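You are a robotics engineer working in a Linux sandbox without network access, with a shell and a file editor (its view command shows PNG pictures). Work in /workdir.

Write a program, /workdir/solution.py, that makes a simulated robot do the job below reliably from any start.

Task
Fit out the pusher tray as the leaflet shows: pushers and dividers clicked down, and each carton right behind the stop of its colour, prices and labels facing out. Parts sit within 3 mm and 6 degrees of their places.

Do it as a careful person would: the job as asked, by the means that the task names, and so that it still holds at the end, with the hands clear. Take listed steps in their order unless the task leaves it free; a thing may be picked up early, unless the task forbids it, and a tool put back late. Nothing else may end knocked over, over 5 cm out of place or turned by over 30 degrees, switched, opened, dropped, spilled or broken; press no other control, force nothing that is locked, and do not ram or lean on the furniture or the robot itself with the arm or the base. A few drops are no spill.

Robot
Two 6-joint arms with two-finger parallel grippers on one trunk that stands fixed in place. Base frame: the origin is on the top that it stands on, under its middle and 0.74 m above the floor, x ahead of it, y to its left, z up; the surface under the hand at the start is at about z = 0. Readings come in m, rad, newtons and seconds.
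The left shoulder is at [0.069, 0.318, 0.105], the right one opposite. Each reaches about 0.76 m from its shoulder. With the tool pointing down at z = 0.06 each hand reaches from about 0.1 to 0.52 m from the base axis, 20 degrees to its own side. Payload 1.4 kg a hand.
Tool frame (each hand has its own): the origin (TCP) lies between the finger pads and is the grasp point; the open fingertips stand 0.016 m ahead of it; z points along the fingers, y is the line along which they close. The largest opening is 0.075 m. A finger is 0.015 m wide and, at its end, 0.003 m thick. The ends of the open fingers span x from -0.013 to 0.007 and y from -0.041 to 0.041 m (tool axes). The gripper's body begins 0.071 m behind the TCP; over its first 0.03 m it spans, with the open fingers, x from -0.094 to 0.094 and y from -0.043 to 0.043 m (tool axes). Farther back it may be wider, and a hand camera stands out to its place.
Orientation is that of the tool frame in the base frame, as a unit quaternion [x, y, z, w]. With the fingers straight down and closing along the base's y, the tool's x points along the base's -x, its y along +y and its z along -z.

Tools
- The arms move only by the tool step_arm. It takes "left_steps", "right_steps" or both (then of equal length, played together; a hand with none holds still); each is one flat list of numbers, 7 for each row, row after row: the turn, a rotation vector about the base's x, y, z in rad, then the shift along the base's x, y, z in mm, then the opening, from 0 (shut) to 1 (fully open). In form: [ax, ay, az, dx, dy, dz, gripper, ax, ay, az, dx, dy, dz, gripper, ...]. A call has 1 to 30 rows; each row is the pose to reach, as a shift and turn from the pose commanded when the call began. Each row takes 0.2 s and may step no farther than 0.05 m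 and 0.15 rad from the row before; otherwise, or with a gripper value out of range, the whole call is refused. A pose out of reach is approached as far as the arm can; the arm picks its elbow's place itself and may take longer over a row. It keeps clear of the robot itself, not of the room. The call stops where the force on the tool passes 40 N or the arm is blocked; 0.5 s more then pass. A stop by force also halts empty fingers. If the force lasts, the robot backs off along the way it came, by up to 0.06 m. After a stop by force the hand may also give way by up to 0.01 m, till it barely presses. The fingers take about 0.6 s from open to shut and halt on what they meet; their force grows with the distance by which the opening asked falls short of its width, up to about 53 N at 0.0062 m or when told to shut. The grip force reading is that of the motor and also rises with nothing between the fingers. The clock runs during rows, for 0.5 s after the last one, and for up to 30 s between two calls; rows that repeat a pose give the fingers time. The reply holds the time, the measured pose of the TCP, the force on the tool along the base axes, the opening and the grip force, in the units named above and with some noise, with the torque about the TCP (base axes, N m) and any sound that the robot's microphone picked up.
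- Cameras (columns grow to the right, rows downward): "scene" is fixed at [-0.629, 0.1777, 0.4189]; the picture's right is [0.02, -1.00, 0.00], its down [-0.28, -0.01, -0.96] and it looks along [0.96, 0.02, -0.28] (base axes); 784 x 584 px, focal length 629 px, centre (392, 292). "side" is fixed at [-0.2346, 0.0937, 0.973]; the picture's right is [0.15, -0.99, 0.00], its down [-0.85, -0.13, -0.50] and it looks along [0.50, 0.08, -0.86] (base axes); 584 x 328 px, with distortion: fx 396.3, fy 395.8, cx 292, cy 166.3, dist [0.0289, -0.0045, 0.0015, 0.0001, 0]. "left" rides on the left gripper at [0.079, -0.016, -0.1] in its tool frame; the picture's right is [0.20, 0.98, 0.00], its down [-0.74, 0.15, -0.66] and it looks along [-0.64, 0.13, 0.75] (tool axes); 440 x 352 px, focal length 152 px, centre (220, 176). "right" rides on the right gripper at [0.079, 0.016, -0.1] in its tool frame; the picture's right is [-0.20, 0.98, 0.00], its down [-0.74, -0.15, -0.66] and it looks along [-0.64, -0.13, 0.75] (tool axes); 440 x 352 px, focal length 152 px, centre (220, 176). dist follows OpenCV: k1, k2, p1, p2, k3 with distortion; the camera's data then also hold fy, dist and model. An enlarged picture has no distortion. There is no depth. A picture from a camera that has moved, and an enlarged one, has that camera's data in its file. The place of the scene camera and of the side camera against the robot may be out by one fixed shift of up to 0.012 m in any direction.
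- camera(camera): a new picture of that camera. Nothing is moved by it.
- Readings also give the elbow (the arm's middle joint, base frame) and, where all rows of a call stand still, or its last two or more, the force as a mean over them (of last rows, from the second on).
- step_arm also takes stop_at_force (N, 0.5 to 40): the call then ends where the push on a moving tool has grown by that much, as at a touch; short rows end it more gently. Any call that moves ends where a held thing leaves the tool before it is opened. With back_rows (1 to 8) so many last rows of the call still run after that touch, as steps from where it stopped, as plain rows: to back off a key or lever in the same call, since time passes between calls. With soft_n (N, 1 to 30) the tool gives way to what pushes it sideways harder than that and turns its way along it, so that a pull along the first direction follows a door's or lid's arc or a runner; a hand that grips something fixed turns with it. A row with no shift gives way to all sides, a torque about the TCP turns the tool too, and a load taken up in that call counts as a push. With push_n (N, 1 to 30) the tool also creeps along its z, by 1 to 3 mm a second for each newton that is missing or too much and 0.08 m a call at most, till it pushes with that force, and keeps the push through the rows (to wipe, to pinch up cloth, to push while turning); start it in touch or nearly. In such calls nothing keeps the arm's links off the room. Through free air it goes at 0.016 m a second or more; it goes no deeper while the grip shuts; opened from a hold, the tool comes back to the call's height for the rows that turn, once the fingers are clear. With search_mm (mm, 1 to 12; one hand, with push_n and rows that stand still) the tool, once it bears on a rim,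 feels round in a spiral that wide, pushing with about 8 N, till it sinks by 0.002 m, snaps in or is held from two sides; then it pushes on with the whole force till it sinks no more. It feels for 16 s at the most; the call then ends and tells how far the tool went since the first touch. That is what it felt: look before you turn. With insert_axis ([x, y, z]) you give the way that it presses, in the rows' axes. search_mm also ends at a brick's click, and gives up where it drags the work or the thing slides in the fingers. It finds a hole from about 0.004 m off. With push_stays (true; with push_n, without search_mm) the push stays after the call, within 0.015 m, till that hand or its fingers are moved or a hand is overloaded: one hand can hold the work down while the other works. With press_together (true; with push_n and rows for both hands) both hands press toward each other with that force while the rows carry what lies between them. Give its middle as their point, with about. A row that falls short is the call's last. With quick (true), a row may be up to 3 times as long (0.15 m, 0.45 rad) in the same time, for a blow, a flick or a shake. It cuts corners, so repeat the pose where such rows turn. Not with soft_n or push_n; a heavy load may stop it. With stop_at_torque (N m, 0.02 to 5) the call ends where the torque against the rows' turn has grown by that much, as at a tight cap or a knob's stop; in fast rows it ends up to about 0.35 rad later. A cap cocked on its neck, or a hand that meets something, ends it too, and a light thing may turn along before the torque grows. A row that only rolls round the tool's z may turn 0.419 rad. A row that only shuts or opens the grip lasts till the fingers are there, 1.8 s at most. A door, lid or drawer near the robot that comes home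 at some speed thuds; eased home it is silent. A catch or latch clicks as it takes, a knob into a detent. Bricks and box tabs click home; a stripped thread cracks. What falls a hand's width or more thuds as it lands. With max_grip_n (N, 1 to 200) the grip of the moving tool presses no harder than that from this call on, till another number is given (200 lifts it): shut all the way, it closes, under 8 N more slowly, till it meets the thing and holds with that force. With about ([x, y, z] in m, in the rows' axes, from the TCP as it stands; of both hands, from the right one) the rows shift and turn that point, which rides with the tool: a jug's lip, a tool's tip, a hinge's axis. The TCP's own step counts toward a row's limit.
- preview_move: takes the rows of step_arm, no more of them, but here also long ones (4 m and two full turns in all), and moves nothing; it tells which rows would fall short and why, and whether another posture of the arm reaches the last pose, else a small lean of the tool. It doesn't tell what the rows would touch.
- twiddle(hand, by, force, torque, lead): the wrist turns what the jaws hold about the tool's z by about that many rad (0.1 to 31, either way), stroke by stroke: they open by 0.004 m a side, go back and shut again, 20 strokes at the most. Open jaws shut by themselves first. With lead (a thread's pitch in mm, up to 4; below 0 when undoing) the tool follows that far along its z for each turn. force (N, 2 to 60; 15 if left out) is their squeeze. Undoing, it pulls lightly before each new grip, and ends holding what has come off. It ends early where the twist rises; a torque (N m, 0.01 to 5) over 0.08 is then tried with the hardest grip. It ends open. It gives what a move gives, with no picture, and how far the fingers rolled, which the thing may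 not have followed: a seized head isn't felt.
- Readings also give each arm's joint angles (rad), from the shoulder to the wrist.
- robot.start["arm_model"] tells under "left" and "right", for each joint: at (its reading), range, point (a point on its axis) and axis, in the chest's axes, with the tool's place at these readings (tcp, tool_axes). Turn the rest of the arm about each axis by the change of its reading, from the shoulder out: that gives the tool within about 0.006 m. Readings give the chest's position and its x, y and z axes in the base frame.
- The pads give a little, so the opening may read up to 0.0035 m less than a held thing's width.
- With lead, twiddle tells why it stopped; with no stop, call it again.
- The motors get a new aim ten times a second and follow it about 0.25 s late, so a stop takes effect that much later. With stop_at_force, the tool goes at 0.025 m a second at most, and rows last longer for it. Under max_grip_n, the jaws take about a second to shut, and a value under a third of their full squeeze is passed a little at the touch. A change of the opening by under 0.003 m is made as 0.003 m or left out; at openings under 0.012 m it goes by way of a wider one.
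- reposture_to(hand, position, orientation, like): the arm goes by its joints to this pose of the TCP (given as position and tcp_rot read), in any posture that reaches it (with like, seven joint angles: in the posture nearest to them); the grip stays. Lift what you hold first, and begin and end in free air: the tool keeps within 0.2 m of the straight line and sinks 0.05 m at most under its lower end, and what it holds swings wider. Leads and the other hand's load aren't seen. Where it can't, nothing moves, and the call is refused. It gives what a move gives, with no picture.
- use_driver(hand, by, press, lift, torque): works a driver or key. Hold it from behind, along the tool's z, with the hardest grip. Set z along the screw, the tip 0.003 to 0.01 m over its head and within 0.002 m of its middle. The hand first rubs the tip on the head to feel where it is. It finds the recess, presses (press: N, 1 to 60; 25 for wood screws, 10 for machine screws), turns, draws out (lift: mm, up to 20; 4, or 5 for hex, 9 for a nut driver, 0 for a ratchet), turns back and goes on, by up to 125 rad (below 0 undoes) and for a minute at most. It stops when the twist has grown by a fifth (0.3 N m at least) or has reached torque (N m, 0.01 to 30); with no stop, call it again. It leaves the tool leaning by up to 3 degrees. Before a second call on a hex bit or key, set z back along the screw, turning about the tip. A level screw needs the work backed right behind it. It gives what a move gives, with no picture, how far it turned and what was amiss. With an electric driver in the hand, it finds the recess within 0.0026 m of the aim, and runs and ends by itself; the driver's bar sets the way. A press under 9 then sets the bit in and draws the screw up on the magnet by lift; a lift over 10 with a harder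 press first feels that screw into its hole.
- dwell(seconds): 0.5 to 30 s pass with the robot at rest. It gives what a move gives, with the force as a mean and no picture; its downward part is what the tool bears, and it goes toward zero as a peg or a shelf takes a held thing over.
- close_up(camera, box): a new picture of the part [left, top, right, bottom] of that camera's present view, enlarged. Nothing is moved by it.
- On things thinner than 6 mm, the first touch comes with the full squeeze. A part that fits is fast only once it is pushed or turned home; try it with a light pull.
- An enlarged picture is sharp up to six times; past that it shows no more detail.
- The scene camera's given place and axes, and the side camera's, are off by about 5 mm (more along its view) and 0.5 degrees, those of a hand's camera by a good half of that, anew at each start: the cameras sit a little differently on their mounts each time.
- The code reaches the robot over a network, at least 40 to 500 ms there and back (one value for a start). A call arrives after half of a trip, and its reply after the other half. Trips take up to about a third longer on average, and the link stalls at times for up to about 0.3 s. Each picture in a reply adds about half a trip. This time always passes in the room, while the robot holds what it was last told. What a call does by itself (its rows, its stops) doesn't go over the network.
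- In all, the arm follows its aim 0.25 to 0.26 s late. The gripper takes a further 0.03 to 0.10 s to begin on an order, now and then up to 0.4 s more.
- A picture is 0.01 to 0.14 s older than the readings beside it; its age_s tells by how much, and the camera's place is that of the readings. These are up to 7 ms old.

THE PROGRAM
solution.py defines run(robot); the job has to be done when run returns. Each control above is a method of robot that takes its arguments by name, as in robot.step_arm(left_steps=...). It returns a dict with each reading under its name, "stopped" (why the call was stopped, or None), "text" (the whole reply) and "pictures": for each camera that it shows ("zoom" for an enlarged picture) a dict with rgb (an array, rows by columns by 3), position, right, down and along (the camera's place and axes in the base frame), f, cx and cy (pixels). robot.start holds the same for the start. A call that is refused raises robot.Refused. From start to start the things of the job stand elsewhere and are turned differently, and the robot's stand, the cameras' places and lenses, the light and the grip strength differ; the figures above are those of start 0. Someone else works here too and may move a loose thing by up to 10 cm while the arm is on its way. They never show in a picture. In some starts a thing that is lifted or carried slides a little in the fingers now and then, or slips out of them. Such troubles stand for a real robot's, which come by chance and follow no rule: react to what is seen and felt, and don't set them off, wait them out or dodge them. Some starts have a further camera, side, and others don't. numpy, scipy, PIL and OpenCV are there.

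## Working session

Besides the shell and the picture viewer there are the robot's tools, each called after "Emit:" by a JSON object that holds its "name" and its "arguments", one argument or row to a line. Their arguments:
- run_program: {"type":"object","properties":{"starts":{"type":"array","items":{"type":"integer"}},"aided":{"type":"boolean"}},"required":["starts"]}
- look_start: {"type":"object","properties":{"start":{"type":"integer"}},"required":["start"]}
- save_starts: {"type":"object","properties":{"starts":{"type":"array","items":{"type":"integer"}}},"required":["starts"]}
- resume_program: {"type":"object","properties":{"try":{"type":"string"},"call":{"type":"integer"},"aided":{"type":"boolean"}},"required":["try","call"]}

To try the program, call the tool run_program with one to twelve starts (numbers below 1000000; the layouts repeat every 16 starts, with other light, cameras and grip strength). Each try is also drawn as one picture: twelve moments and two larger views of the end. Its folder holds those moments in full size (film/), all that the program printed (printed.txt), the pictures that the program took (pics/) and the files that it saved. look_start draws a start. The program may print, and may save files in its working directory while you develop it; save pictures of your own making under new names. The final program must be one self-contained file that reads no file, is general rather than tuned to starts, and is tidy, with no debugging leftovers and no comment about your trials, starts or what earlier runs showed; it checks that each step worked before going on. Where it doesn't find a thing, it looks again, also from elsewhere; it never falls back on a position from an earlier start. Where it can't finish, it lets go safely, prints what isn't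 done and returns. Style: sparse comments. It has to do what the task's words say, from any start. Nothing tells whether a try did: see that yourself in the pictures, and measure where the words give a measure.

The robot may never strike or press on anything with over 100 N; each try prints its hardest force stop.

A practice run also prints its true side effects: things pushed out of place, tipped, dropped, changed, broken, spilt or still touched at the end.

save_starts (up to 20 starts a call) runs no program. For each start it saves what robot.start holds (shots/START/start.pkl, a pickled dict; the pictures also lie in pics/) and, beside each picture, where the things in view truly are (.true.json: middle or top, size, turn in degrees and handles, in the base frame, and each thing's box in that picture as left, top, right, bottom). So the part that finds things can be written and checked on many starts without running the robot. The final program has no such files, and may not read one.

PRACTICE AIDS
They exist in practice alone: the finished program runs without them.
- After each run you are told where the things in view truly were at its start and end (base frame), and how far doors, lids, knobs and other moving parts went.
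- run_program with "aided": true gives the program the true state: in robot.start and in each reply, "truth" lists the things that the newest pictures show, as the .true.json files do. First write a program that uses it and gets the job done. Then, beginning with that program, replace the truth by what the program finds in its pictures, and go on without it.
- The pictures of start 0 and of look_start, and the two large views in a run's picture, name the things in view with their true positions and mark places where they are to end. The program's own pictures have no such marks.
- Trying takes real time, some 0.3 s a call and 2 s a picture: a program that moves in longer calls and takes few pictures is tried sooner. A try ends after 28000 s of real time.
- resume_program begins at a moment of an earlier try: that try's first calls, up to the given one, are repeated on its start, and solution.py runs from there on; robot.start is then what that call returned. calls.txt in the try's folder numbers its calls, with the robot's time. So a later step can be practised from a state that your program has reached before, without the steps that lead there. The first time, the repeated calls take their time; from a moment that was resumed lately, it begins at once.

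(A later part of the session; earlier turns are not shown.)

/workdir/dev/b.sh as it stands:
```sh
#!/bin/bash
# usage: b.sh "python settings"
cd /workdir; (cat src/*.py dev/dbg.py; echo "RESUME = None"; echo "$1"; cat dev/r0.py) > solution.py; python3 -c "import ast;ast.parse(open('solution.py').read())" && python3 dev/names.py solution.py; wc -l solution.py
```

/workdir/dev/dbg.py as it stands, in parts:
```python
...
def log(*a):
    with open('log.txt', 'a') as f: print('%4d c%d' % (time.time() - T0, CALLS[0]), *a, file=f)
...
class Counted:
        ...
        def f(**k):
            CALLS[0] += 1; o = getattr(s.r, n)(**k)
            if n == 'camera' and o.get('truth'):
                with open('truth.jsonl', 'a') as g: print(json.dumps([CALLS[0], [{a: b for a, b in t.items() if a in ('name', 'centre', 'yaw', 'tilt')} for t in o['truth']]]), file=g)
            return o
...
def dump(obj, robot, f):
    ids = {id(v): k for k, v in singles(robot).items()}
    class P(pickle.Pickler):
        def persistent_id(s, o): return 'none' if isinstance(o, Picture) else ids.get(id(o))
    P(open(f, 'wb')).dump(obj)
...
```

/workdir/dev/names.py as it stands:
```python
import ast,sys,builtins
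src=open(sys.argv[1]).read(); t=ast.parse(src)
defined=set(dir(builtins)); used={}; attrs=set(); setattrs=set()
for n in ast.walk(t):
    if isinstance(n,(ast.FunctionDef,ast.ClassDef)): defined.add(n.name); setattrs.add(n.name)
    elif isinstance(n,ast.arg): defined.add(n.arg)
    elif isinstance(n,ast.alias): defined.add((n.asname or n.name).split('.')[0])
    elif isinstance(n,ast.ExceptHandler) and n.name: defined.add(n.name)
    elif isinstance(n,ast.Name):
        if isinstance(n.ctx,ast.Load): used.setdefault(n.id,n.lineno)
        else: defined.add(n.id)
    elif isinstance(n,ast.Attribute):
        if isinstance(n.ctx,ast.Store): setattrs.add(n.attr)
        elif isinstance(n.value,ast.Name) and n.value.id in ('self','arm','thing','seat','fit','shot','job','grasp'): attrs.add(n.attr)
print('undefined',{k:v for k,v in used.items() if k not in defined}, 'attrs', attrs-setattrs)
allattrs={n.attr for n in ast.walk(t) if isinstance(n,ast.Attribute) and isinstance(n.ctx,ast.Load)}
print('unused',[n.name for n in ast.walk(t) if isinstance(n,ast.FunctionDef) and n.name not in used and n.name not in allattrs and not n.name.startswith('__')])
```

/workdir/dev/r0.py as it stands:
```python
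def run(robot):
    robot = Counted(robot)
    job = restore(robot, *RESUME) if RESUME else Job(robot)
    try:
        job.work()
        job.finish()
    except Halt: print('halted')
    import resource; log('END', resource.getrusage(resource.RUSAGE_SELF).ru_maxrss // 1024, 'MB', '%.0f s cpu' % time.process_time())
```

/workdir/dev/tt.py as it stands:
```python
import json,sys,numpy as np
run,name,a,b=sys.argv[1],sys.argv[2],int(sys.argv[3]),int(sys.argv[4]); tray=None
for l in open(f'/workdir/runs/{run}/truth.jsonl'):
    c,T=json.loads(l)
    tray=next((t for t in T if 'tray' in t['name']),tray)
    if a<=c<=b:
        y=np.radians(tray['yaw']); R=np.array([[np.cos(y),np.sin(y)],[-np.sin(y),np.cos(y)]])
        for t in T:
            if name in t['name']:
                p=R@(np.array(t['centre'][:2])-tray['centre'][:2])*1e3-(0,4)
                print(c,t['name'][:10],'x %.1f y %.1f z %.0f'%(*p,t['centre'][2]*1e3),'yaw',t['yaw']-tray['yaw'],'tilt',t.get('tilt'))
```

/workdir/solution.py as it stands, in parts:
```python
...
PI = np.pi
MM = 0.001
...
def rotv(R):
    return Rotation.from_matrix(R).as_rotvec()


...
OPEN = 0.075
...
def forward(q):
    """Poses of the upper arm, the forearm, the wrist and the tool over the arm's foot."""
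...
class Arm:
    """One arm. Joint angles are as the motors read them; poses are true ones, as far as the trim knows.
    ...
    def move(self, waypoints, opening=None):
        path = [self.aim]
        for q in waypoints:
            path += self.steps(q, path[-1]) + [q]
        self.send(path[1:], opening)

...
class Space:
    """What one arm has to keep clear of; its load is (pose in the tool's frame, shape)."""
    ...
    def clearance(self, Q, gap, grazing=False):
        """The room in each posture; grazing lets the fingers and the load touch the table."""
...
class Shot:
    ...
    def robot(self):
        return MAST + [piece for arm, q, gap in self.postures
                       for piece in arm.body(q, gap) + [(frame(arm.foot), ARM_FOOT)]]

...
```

View /tmp/a.png

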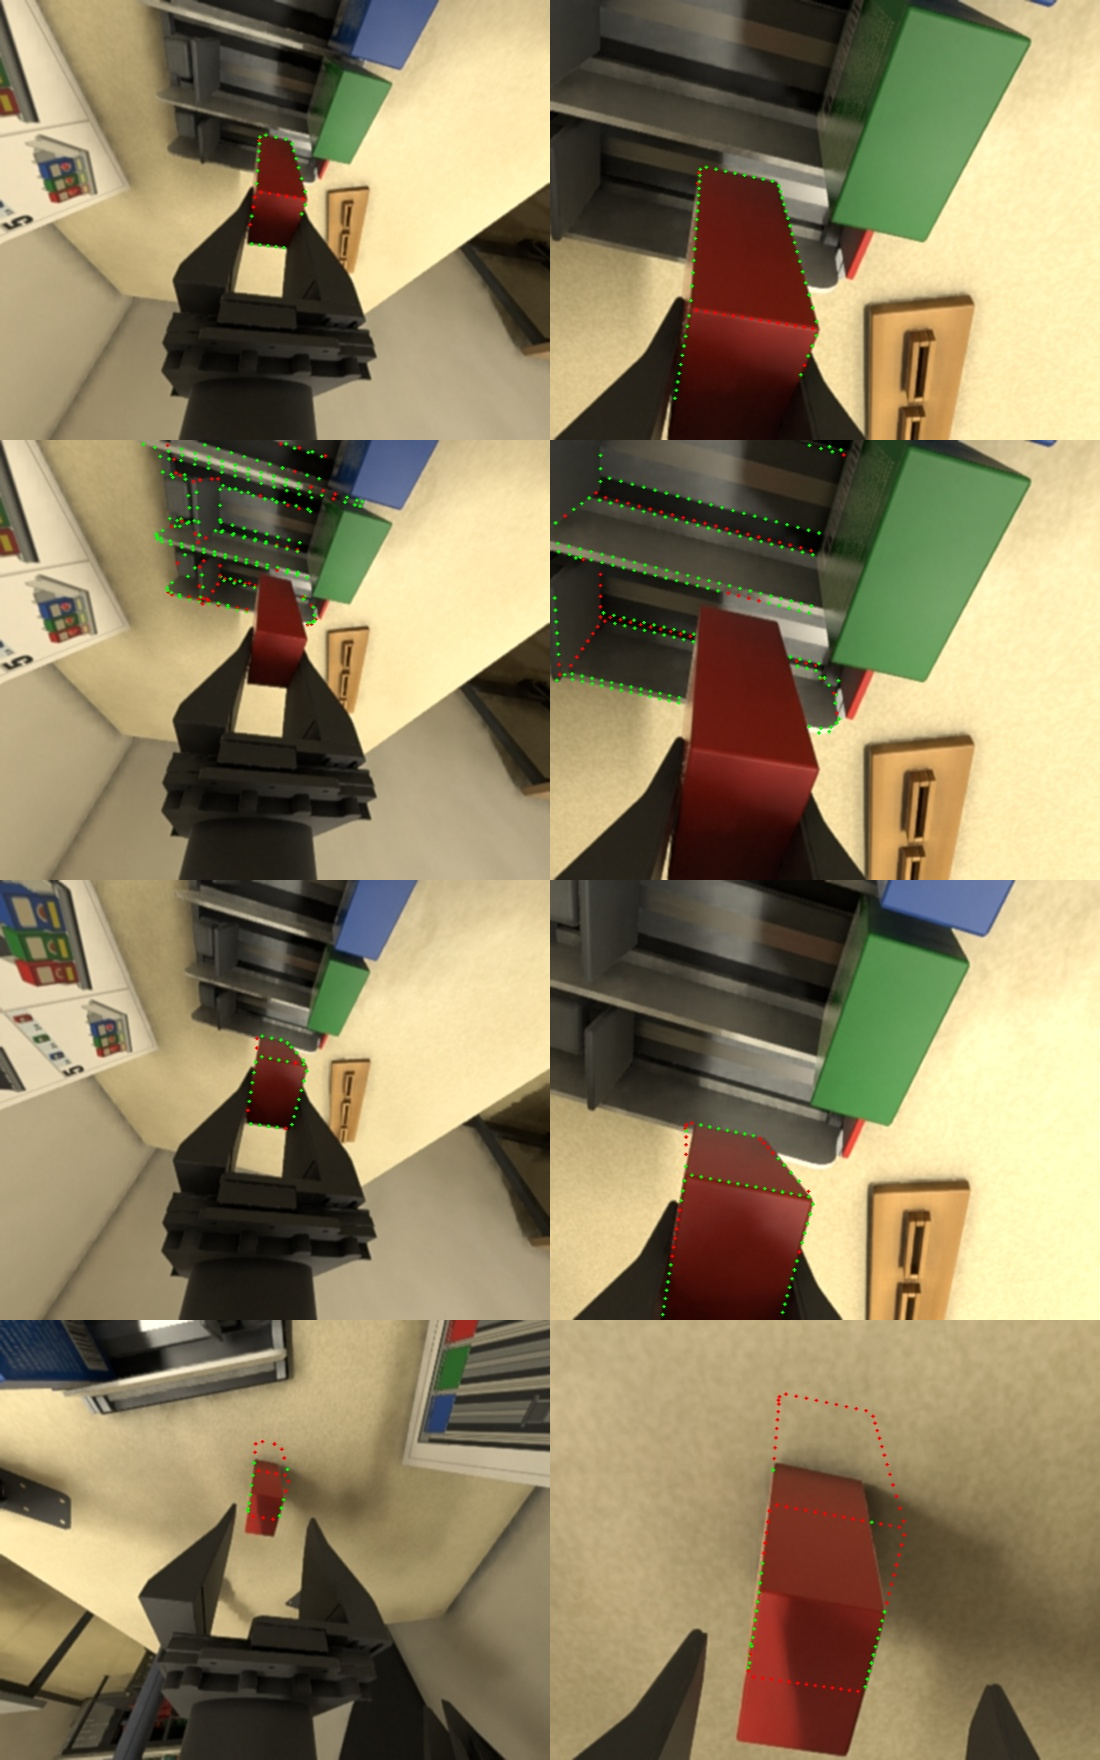

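```bash
cd /workdir; grep -h -E "(find|refine).*(stop|holder)" runs/023_start36/log.txt; python3 dev/tt.py 023_start36 'green lane' 100 960 | sed -n '1,3p;$p'; for s in 32 33 34; do grep -h -E "refine.*(stop|carton)" runs/023_start$s/log.txt | cut -c10-; done; sed -n '476,525p' runs/023_start36/log.txt | cut -c1-150 | grep -v -E "CK|review"
```

```text
 204 c147 find 0 stop holder ('0.57', 668, array([415.5, 449.5,   0. ]), array([0., 0., 1.]))
 206 c147 find 0 red stop ('0.62', 55, array([346.8, 411.8,  12. ]), array([0., 0., 1.]))
 206 c147 find 0 green stop ('0.71', 102, array([481. , 488.7,  12. ]), array([0., 0., 1.]))
 206 c147 find 0 blue stop ('0.79', 105, array([413.4, 449.9,  12. ]), array([0., 0., 1.]))
 213 c147 refine stop holder [0.  0.7 0.  0.  0.  0. ] 9
 214 c147 refine red stop [-0.3  0.6  0.   0.   0.   0.4] 3.6
 214 c147 refine green stop [-0.1 -0.2  0.   0.   0.   0.5] 2.4
 232 c153 refine green stop [-0.4 -1.2  0.   0.   0.  -0.4] 3.1
 238 c159 refine green stop [-0.2  0.4  0.   0.   0.   0.9] 5.9
 239 c159 refine blue stop [ 0. -0.  0.  0.  0.  0.] 1.5
 247 c166 refine blue stop [ 0.  -1.   0.   0.   0.  -0.4] 3.5
103 green lane x -218.3 y -189.6 z 34 yaw -12.0 tilt 0
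107 green lane x -218.3 y -189.6 z 34 yaw -12.0 tilt 0
111 green lane x -218.3 y -189.6 z 34 yaw -12.0 tilt 0
948 green lane x -8.2 y -90.8 z 34 yaw 0.0 tilt 180
 refine stop holder [-0.3 -0.7  0.   0.   0.   0.1] 9
 refine red carton [0.5 0.6 0.  0.  0.  1.2] 17.8
 refine green carton [0.2 0.4 0.  0.  0.  0.7] 11.4
 refine blue carton [0.3 0.4 0.  0.  0.  0.8] 12.8
 refine red stop [-0.   0.   0.   0.   0.   0.3] 19.7
 refine green stop [ 0.1 -0.3  0.   0.   0.  -0.9] 10.7
 refine blue stop [-0.4  0.   0.   0.   0.  -0.5] 14.4
 refine stop holder [ 1.1 -0.3  0.   0.   0.  -0.1] 9
 refine red carton [0.4 0.  0.  0.  0.  0.2] 10.0
 refine green carton [-0.2 -0.1  0.   0.   0.   0.1] 14.2
 refine blue carton [0.  0.2 0.  0.  0.  0. ] 2.4
 refine blue carton [ 0.8 -0.   0.   0.   0.  -0.5] 0.7
 refine blue carton [ 0.9  0.2  0.   0.   0.  -0. ] 13.1
 refine red stop [0.3 0.2 0.  0.  0.  0.6] 18.8
 refine green stop [-0.8  0.2  0.   0.   0.   0.3] 8.1
 refine blue stop [-0.1 -0.1 -0.   0.   0.  -0.4] 8.8
 refine stop holder [0.1 0.5 0.  0.  0.  0. ] 9
 refine red carton [ 0.5 -0.1  0.   0.   0.   0.1] 13.7
 refine green carton [ 0.2 -0.4  0.   0.   0.  -0. ] 10.6
 refine blue carton [ 0.1  0.1  0.  -0.   0.  -0.2] 2.3
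 refine blue carton [ 0.1 -0.3  0.   0.   0.   0.4] 6.8
 refine red stop [-0.   0.1  0.   0.   0.  -0.2] 5.1
 refine green stop [-0.   0.1  0.   0.   0.  -0. ] 7.2
 refine blue stop [-0.2 -0.   0.   0.   0.   0.2] 7.5
2336 c758    settle 0 [-0.4 -1.3  0.5 -0.1 -0.6  0.1] 1.3
2337 c759    grip 0.70 15 [ 0.1 -0.   0.5 -0.  -0.3  0.1] gap 3.2
2343 c762    offered 0.76 72 [ 1.6  1.3  1.4 -0.9 -0.2  1.1]
2350 c763    settle 0 [ 0.1  2.1  0.1  0.2 -0.3 -0.5] 0.9
2358 c764    creep [ 0.9  0.7 -1.3] [ 0.3 -0.4  0.1] lag [ 0.9  0.7 -1.3] [0.7 1.1 0. ]
2360 c765    shut gap 2.9 [0.  0.4 0.8]
2369 c769    grip 0.70 22 [ 1.7  0.8  1.8  0.1 -1.1  0.1] gap 2.9
2380 c770 STEP green stop held 21.0 r[-9,-1,42 w4 t61]air l[2,0,2 w4 t165]air r[-8,0,44 w4 t60] 0
2394 c772    settle 0 [-1.2  0.4  1.1  0.3 -0.2  0.4] 1.8
2394 c773    grip 0.74 19 [ 0.  -0.2  1.5 -0.  -0.6 -0.1] gap 2.9
2402 c776    offered 0.77 66 [ 3.6 -6.2 -3.9 -0.3  1.  -0.7]
2408 c777    settle 0 [ 2.  -0.7  1.6  0.6  0.1 -0. ] 1.4
2414 c778    creep [-1.   2.   6.5] [-0.5 -0.3 -0.2] lag [-1.   2.   6.5] [-0.5 -0.1  0.4]
2417 c779    creep [-0.3 -1.   0.1] [ 0.3 -0.1  0. ] lag [-0.9  0.1  4. ] [-0.8  0.5 -0.4]
2419 c780    shut gap 3.2 [-0.3  1.5 -0.4]
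2428 c784    grip 0.54 12 [-0.9 -0.  -0.3  0.   0.2 -0. ] gap 3.2
2436 c785 STEP green stop held 13.4 l[3,0,2 w4 t165]air r[-8,0,44 w4 t60] 0
2446 c787    settle 0 [-0.2 -0.3  0.3  0.4  0.1 -0.2] 0.6
2447 c788    grip 0.54 12 [-0.2  0.  -0.1  0.   0.3 -0. ] gap 3.2
2453 c791    offered 0.78 51 [-0.3  6.1  0.3  0.1 -0.5  0.5]
2460 c792    settle 0 [ 1.   2.1 -0.6 -0.1 -0.  -0.2] 1.3
2467 c793    creep [ 0.4  0.9 -3.4] [ 0.3 -0.1  0.5] lag [ 0.4  0.9 -3.4] [ 0.4 -0.8  1. ]
2469 c794    creep [ 0.7  0.1 -3.4] [ 0.2 -0.3  0.3] lag [ 0.9  0.6 -5.5] [-0.5  0.2 -1.1]
2472 c795    creep [ 1.5 -0.   2. ] [-0.2 -0.  -0.1] lag [ 2.2  0.5 -2.1] [ 1.3 -0.3  0.1]
2474 c796    shut gap 3.2 [-0.8  1.4  0.7]
2483 c800    grip 0.70 18 [ 2.7  0.2  1.7 -0.1 -0.3 -0.1] gap 3.2
2491 c801 STEP green stop held 5.1 r[-8,-0,41 w4 t60] 0
2503 c805    grip 0.87 37 [ 0.5 -0.1  0.4  0.  -0.1  0. ] gap 2.9
2504 c805    tray 0.71 261 [ 1.   1.1  1.  -0.3 -0.3 -0.5]
2519 c807    settle 1 [-1.5  1.2 -0.4 -0.2 -0.  -0.1] 1.4
2520 c809    grip 0.72 46 [-0.6 -0.   0.6  0.1  0.1 -0.1] gap 2.9
2521 c809    tray 0.62 209 [ 1.5 -0.1  2.  -0.2 -0.  -0.5]
2528 c810    lower 0.001 [ 2.5  3.1 12.6] [-0.2 -1.8  0.6] [0.6 4.8 4. ] set()
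2542 c812    settle 0 [-2.2 -0.2 -0.9  0.  -0.1 -0.1] 1.1
2543 c814    grip 0.73 48 [ 0.3 -0.  -0.1  0.2  0.2 -0. ] gap 2.9
2544 c814    tray 0.63 212 [ 1.8 -1.2  2.1 -0.4  0.1 -0.4]
2551 c815    settle 0 [ 0.4 -0.2  0.7 -0.1  0.   0.1] 0.6
2558 c816    lower 0.001 [ 3.2  3.  12.2] [-0.  -2.   0.5] [0.5 0.6 2.1] set()
2571 c818    settle 0 [-0.5  1.  -0.  -0.1  0.1 -0.1] 1.1
2572 c820    grip 0.83 46 [ 0.3  0.2 -0.4 -0.2 -0.2 -0.1] gap 2.9
2573 c820    tray 0.64 255 [ 1.4 -0.3  1.8 -0.4  0.1 -0.4]
2595 c823    settle 2 [ 2.7  1.   1.4 -0.1  0.2 -0.2] 1.6
2601 c824    lower 0.001 [-0.4 -0.7 -0.4] [-0.  -0.1  0.2] [ 0.   0.8 -0.3] set()
2603 c825    bear 9.0 [-1.9 -0.7 -3.6] [ 0.  -0.1  0.6 -0.  -0.4 -0.1] [2.  3.9 8. ] set()
2613 c832    tray 0.68 241 [ 1.5 -0.8  2.9 -0.3  0.  -0.4]
2613 c832    seated? green stop 0.54 0.75 51 [-0.1 -1.4  0.9 -0.5  0.5 -2.7]
```

```bash
cd /workdir/runs/023_start36; ls pics | grep png | awk -F_ '$1>=148 && $1<=166' | tr '\n' ' '; cat pics/$(ls pics | grep json | awk -F_ '$1>=148' | head -1); python3 - <<'E'
import cv2,numpy as np,glob
fs=[f for f in sorted(glob.glob('pics/*zoom*.png')) if 148<=int(f[5:8])<=166]
ims=[cv2.imread(f) for f in fs]
while len(ims)%3: ims.append(ims[0]*0)
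cv2.imwrite('/tmp/a.png',np.vstack([np.hstack(ims[i:i+3]) for i in range(0,len(ims),3)]))
E
```

```text
148_zoom.png 149_zoom.png 152_left.png 153_zoom.png 154_zoom.png 156_left.png 157_zoom.png 158_zoom.png 161_left.png 162_zoom.png 163_zoom.png 166_left.png {"position": [0.3933, 0.1884, 0.2581], "right": [-0.8052, 0.5762, -0.1402], "down": [0.2135, 0.5022, 0.838], "along": [0.5532, 0.6448, -0.5274], "f": 152.2, "cx": 220.0, "cy": 176.0, "age_s": 0.029}
```

View /tmp/a.png

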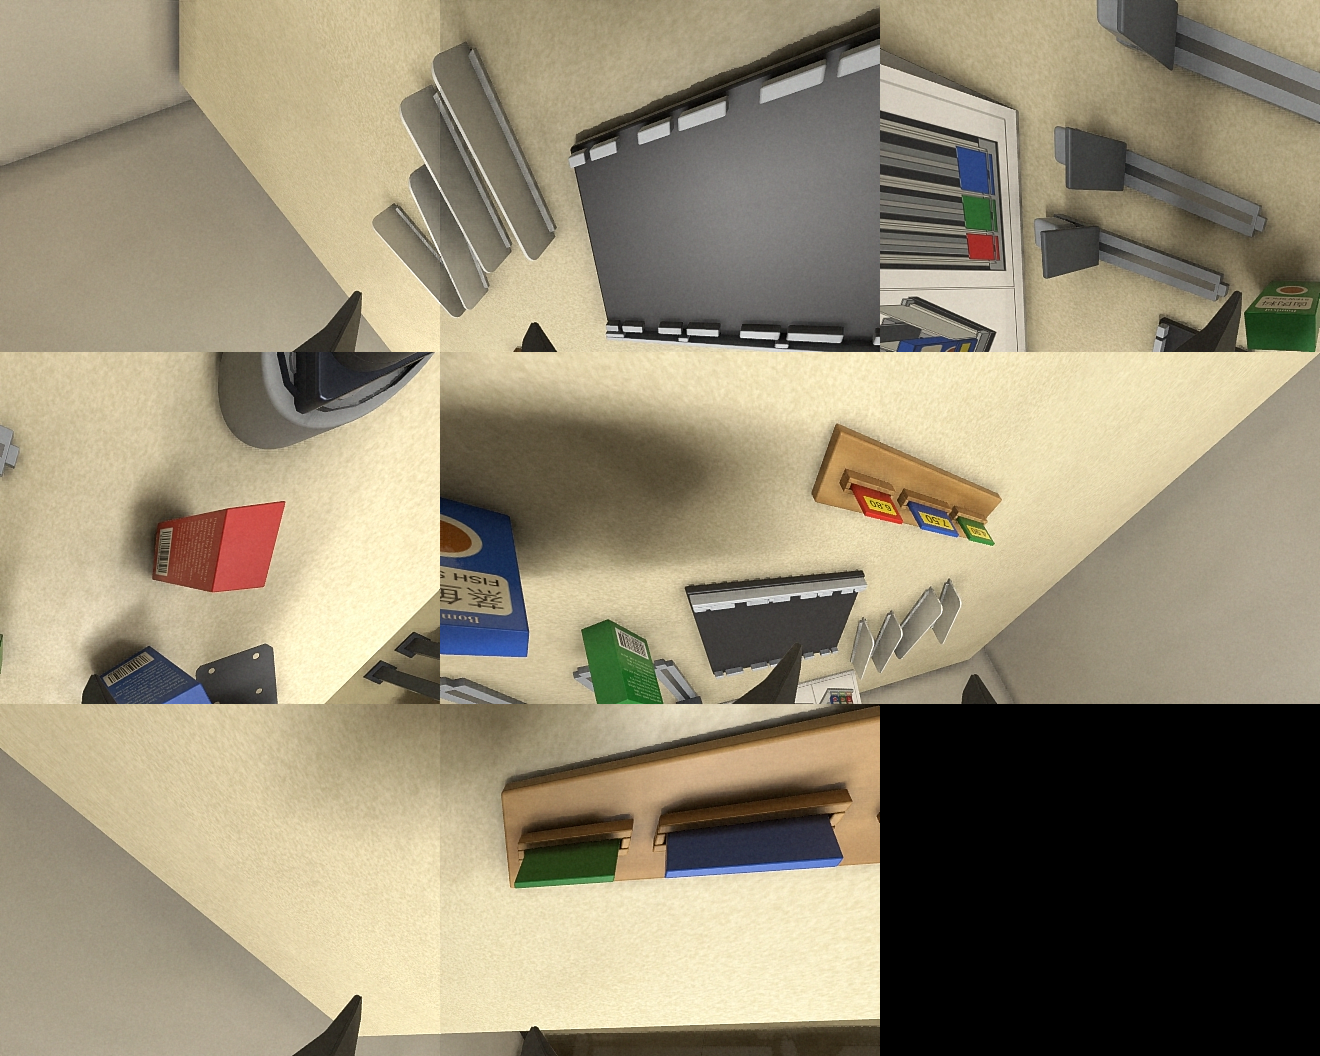

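```bash
cd /workdir/runs/023_start36/fits;  python3 - <<'E'
import cv2,numpy as np,glob
fs=['0581_confirm','0591_grip','0594_grip','0600_grip']
ims=[cv2.imread(f+'.jpg') for f in fs]; W=max(i.shape[1] for i in ims)
ims=[np.pad(i,((0,0),(0,W-i.shape[1]),(0,0))) for i in ims]
cv2.imwrite('/tmp/a.png',np.vstack(ims))
E
cd /workdir; for s in 32 33 34 36; do echo == $s; awk '/STEP/{k=$4" "$5; if($0~/held/) printf "\n%s:",k} /lower 0.001/{gsub(/\[/," "); gsub(/\]/," "); printf " %s",$7}' runs/023_start$s/log.txt | grep -E ": "; done; ls runs/023_start36/pics | sed -n '1,20p' | tr '\n' ' '; sed -n '1,12p' runs/023_start36/calls.txt
```

```text
== 32
pusher held: 1.9
pusher held: 1.8
pusher held: 2.1
divider held: -0.2
divider held: 1.4
divider held: 2.5
divider held: 1.5
blue stop: 18.5 18.4
blue stop: 18.9 18.3 18.7
blue stop: 18.6 18.2 5.2 18.4 18. 18.2 17.3 17.5
blue stop: 17.4 16.8 4.1
green stop: -0.9
red stop: -0.1
blue carton: -1.
green carton: -1.6
== 33
pusher held: 2.1
pusher held: 4.9
pusher held: 2.5
divider held: 2.5
divider held: 2.4
divider held: 2.8
divider held: 1.1
green stop: -2.7
blue stop: -1.2
red stop: -0.2
green stop: -0.9
blue carton: -1.2
red carton: 0.3
green carton: -0.6
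== 34
pusher held: 1.6
pusher held: 1.6
pusher held: 2.1
divider held: 1.
divider held: 1.2
divider held: 1.6
divider held: 5.8 6.4 6.7 3.4
blue stop: -0.2
green stop: -0.6
red stop: 0.3
blue carton: -1.3
red carton: 0.4
green carton: -1.3
== 36
pusher held: 1.8
pusher held: 1.9
pusher held: 2.
divider held: 5.8
divider held: 10.4 6. 0.9
divider held: 1.2
divider held: 1.
blue stop: -0.4
red stop: 14.2 13.6 13.7 16.6 15.9 16.8 19. 12.8
red stop: 15.7 19.4 19.7 19.2 17.3 18.6 19.8 18.
red stop: -0.4
green stop: 12.6 12.2 -0.4
blue carton: 2.2
red carton: 0.2
000_left.json 000_left.png 000_right.json 000_right.png 000_scene.json 000_scene.png 000_side.json 000_side.png 005_left.json 005_left.png 009_left.json 009_left.png 010_zoom.json 010_zoom.png 013_left.json 013_left.png 014_zoom.json 014_zoom.png 017_left.json 017_left.png 1 3.5 s step_arm
2 6.3 s step_arm
3 9.5 s step_arm
4 9.6 s camera
5 14.2 s step_arm
6 17.2 s step_arm
7 17.3 s camera
8 17.4 s close_up
9 22.0 s step_arm
10 22.1 s camera
11 22.2 s close_up
12 27.9 s step_arm
```

View /tmp/a.png

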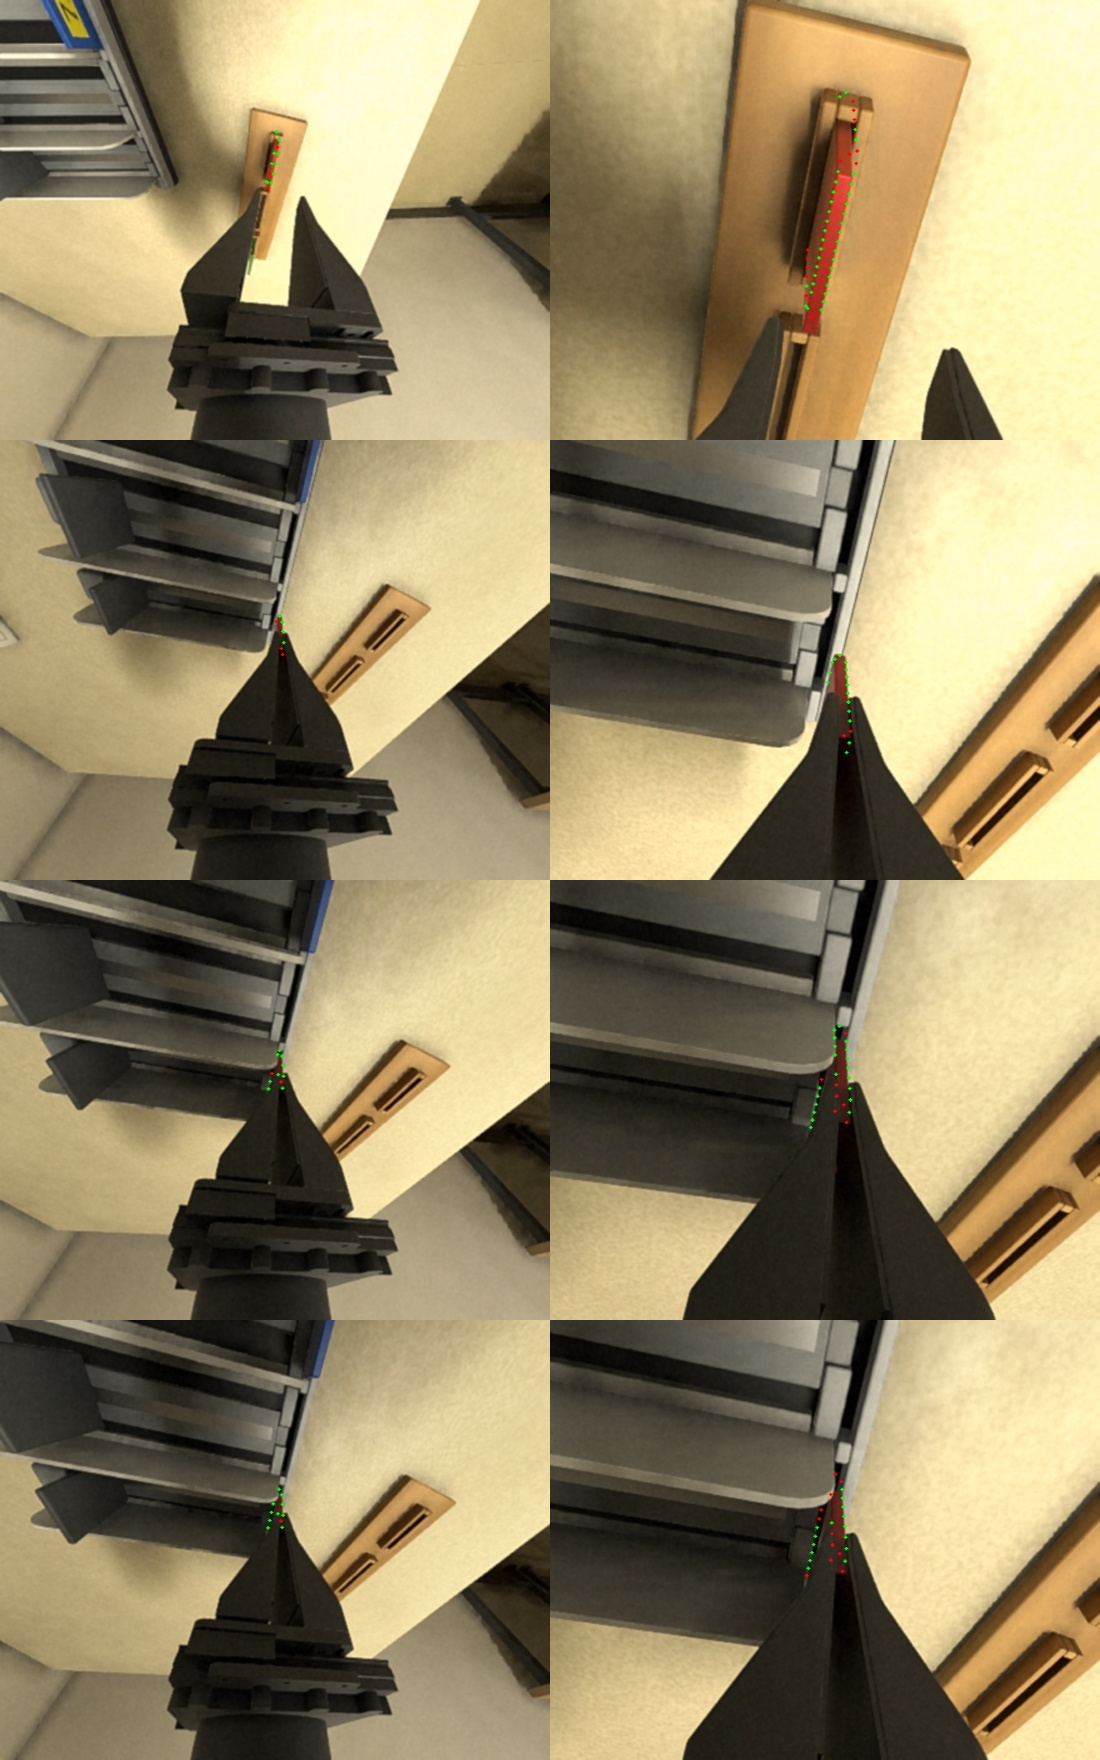

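```bash
cd /workdir; cat > dev/e4.py <<'E'
def run(robot):
    a = Arm(robot, 'left'); rng = np.random.default_rng(0); out = []
    def prev(q):
        A, T = forward(np.array([a.aim, q]))[3]
        return robot.preview_move(left_steps=np.r_[rotv(T[:3, :3] @ A[:3, :3].T), (T - A)[:3, 3] / MM, 1].tolist())['text']
    a.move([np.array([a.q[0], -0.3, 1.7, 1.3, PI / 2, 0]), np.array([-0.3, -0.3, 1.9, 1.2, PI / 2, 0])])
    for q in ([-0.121,-0.252,2.41,0.878,1.556,-0.01],[-0.121,-0.242,2.425,0.886,1.556,-0.01],[-0.121,-0.22,2.45,0.9,1.556,-0.01],[-0.466,-0.308,2.567,0.827,1.43,-0.319],[-0.466,-0.296,2.585,0.86,1.435,-0.319],[-0.466,-0.27,2.62,0.9,1.435,-0.319]):
        log(q, prev(np.array(q))[:500])
    Q = rng.uniform((-0.9, -0.9, 1.9, 0.2, 1.1, -2), (0.4, 0.3, 2.95, 1.5, 2.0, 2), (20000, 6))
    body = a.body(Q, OPEN); z = body[2][0][:, 2, 3]; sp = Space(a, [], None, -1); 
    Q = Q[(z > -0.02) & (z < 0.13) & (body[2][0][:, 2, 2] < -0.7)]; c = sp.clearance(Q, OPEN); Q = Q[(c > -0.012) & (c < 0.03)][:170]
    for q in Q:
        out.append((q, prev(q))); pickle.dump(out, open('p.pkl', 'wb'))
E
(cat src/*.py dev/dbg.py dev/e4.py) > solution.py
```

```text
(no output)
```

Emit:
{"name": "run_program", "arguments": {
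  "starts": [33],
  "aided": true
}}

```text
start 33: the program ran to its end; ended at 17 s after 177 calls; force stops 0; side effects: none; picture: runs/024_start33/film.png
truly, at the start (base frame, m): shelf tray middle [0.293, 0.296, 0.013], turned -96.0 degrees; red lane stop middle [0.244, 0.515, 0.034], turned -95.0 degrees; hot spice carton middle [0.156, -0.062, 0.048], turned -83.0 degrees; green lane stop middle [0.258, 0.67, 0.034], turned -95.0 degrees; stew spice carton middle [0.189, 0.134, 0.048], turned -72.0 degrees; blue lane stop middle [0.251, 0.593, 0.034], turned -95.0 degrees; fish spice carton middle [0.107, 0.142, 0.048], turned -149.0 degrees; pusher track middle [0.48, 0.287, 0.017], turned 156.0 degrees; pusher track middle [0.358, 0.105, 0.017], turned -102.0 degrees; pusher track middle [0.513, -0.063, 0.017], turned -175.0 degrees; shelf divider middle [0.409, 0.444, 0.026], turned -91.0 degrees; shelf divider middle [0.424, 0.507, 0.026], turned -81.0 degrees; shelf divider middle [0.487, 0.562, 0.026], turned -85.0 degrees; shelf divider middle [0.508, 0.613, 0.026], turned -84.0 degrees; stop holder middle [0.251, 0.593, 0.012], turned -95.0 degrees; pusher paddle middle [0.517, -0.104, 0.033], slid to 0.0002 (shut 0.0, open 0.114)
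truly, at the end (base frame, m): shelf tray middle [0.293, 0.296, 0.013], turned -96.0 degrees; red lane stop middle [0.244, 0.515, 0.034], turned -95.0 degrees; hot spice carton middle [0.156, -0.062, 0.048], turned -83.0 degrees; green lane stop middle [0.258, 0.67, 0.034], turned -95.0 degrees; stew spice carton middle [0.189, 0.134, 0.048], turned -72.0 degrees; blue lane stop middle [0.251, 0.593, 0.034], turned -95.0 degrees; fish spice carton middle [0.107, 0.142, 0.048], turned -149.0 degrees; pusher track middle [0.48, 0.287, 0.017], turned 156.0 degrees; pusher track middle [0.358, 0.105, 0.017], turned -102.0 degrees; pusher track middle [0.513, -0.063, 0.017], turned -175.0 degrees; shelf divider middle [0.409, 0.444, 0.026], turned -91.0 degrees; shelf divider middle [0.424, 0.507, 0.026], turned -81.0 degrees; shelf divider middle [0.487, 0.562, 0.026], turned -85.0 degrees; shelf divider middle [0.508, 0.613, 0.026], turned -84.0 degrees; pusher paddle middle [0.399, 0.096, 0.033], slid to 0.0002 (shut 0.0, open 0.114); pusher paddle middle [0.463, 0.249, 0.033], slid to 0.0002 (shut 0.0, open 0.114)
truly, parts that move: pusher paddle slides from 0 (shut) to 114 (open) mm: 0.2 at the start, 0.2 to 0.2 on the way, 0.2 at the end
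```

```bash
cd /workdir; wc -l src/*.py dev/dbg.py dev/b.sh dev/r0.py; cat runs/024_start33/log.txt | cut -c1-400 | head -60
```

```text
   106 src/00_head.py
    73 src/10_solids.py
    59 src/12_parts.py
    21 src/14_robot.py
   216 src/20_arm.py
   200 src/30_fit.py
    71 src/35_adjust.py
    99 src/40_space.py
   120 src/42_kinds.py
    67 src/45_shot.py
   110 src/47_find.py
   115 src/50_world.py
   297 src/52_survey.py
   214 src/55_plan.py
   414 src/60_job.py
    58 dev/dbg.py
     3 dev/b.sh
     8 dev/r0.py
  2251 total
   3 c0 [-0.121, -0.252, 2.41, 0.878, 1.556, -0.01] every row is in reach
   3 c0 [-0.121, -0.242, 2.425, 0.886, 1.556, -0.01] left hand would fall short: row 1 (row 1: the arm would meet the robot's body; short by 0.01 m and 0.017 rad; no clear posture reaches the last pose from here; it does with the tool turned by [-0.157, 0.209, -0.017] rad about the base axes)
   3 c0 [-0.121, -0.22, 2.45, 0.9, 1.556, -0.01] left hand would fall short: row 1 (row 1: the arm would meet the robot's body; short by 0.026 m and 0.052 rad; no clear posture reaches the last pose from here; it does with the tool turned by [-0.157, 0.209, 0.0] rad about the base axes)
   3 c0 [-0.466, -0.308, 2.567, 0.827, 1.43, -0.319] every row is in reach
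   3 c0 [-0.466, -0.296, 2.585, 0.86, 1.435, -0.319] left hand would fall short: row 1 (row 1: the arm would meet the robot's body; short by 0.031 m and 0.052 rad; no clear posture reaches the last pose from here; it does with the tool turned by [0.035, 0.262, 0.035] rad about the base axes)
   3 c0 [-0.466, -0.27, 2.62, 0.9, 1.435, -0.319] left hand would fall short: row 1 (row 1: the arm would meet the robot's body; short by 0.061 m and 0.122 rad; no clear posture reaches the last pose from here; it does with the tool turned by [0.035, 0.262, 0.035] rad about the base axes)
```

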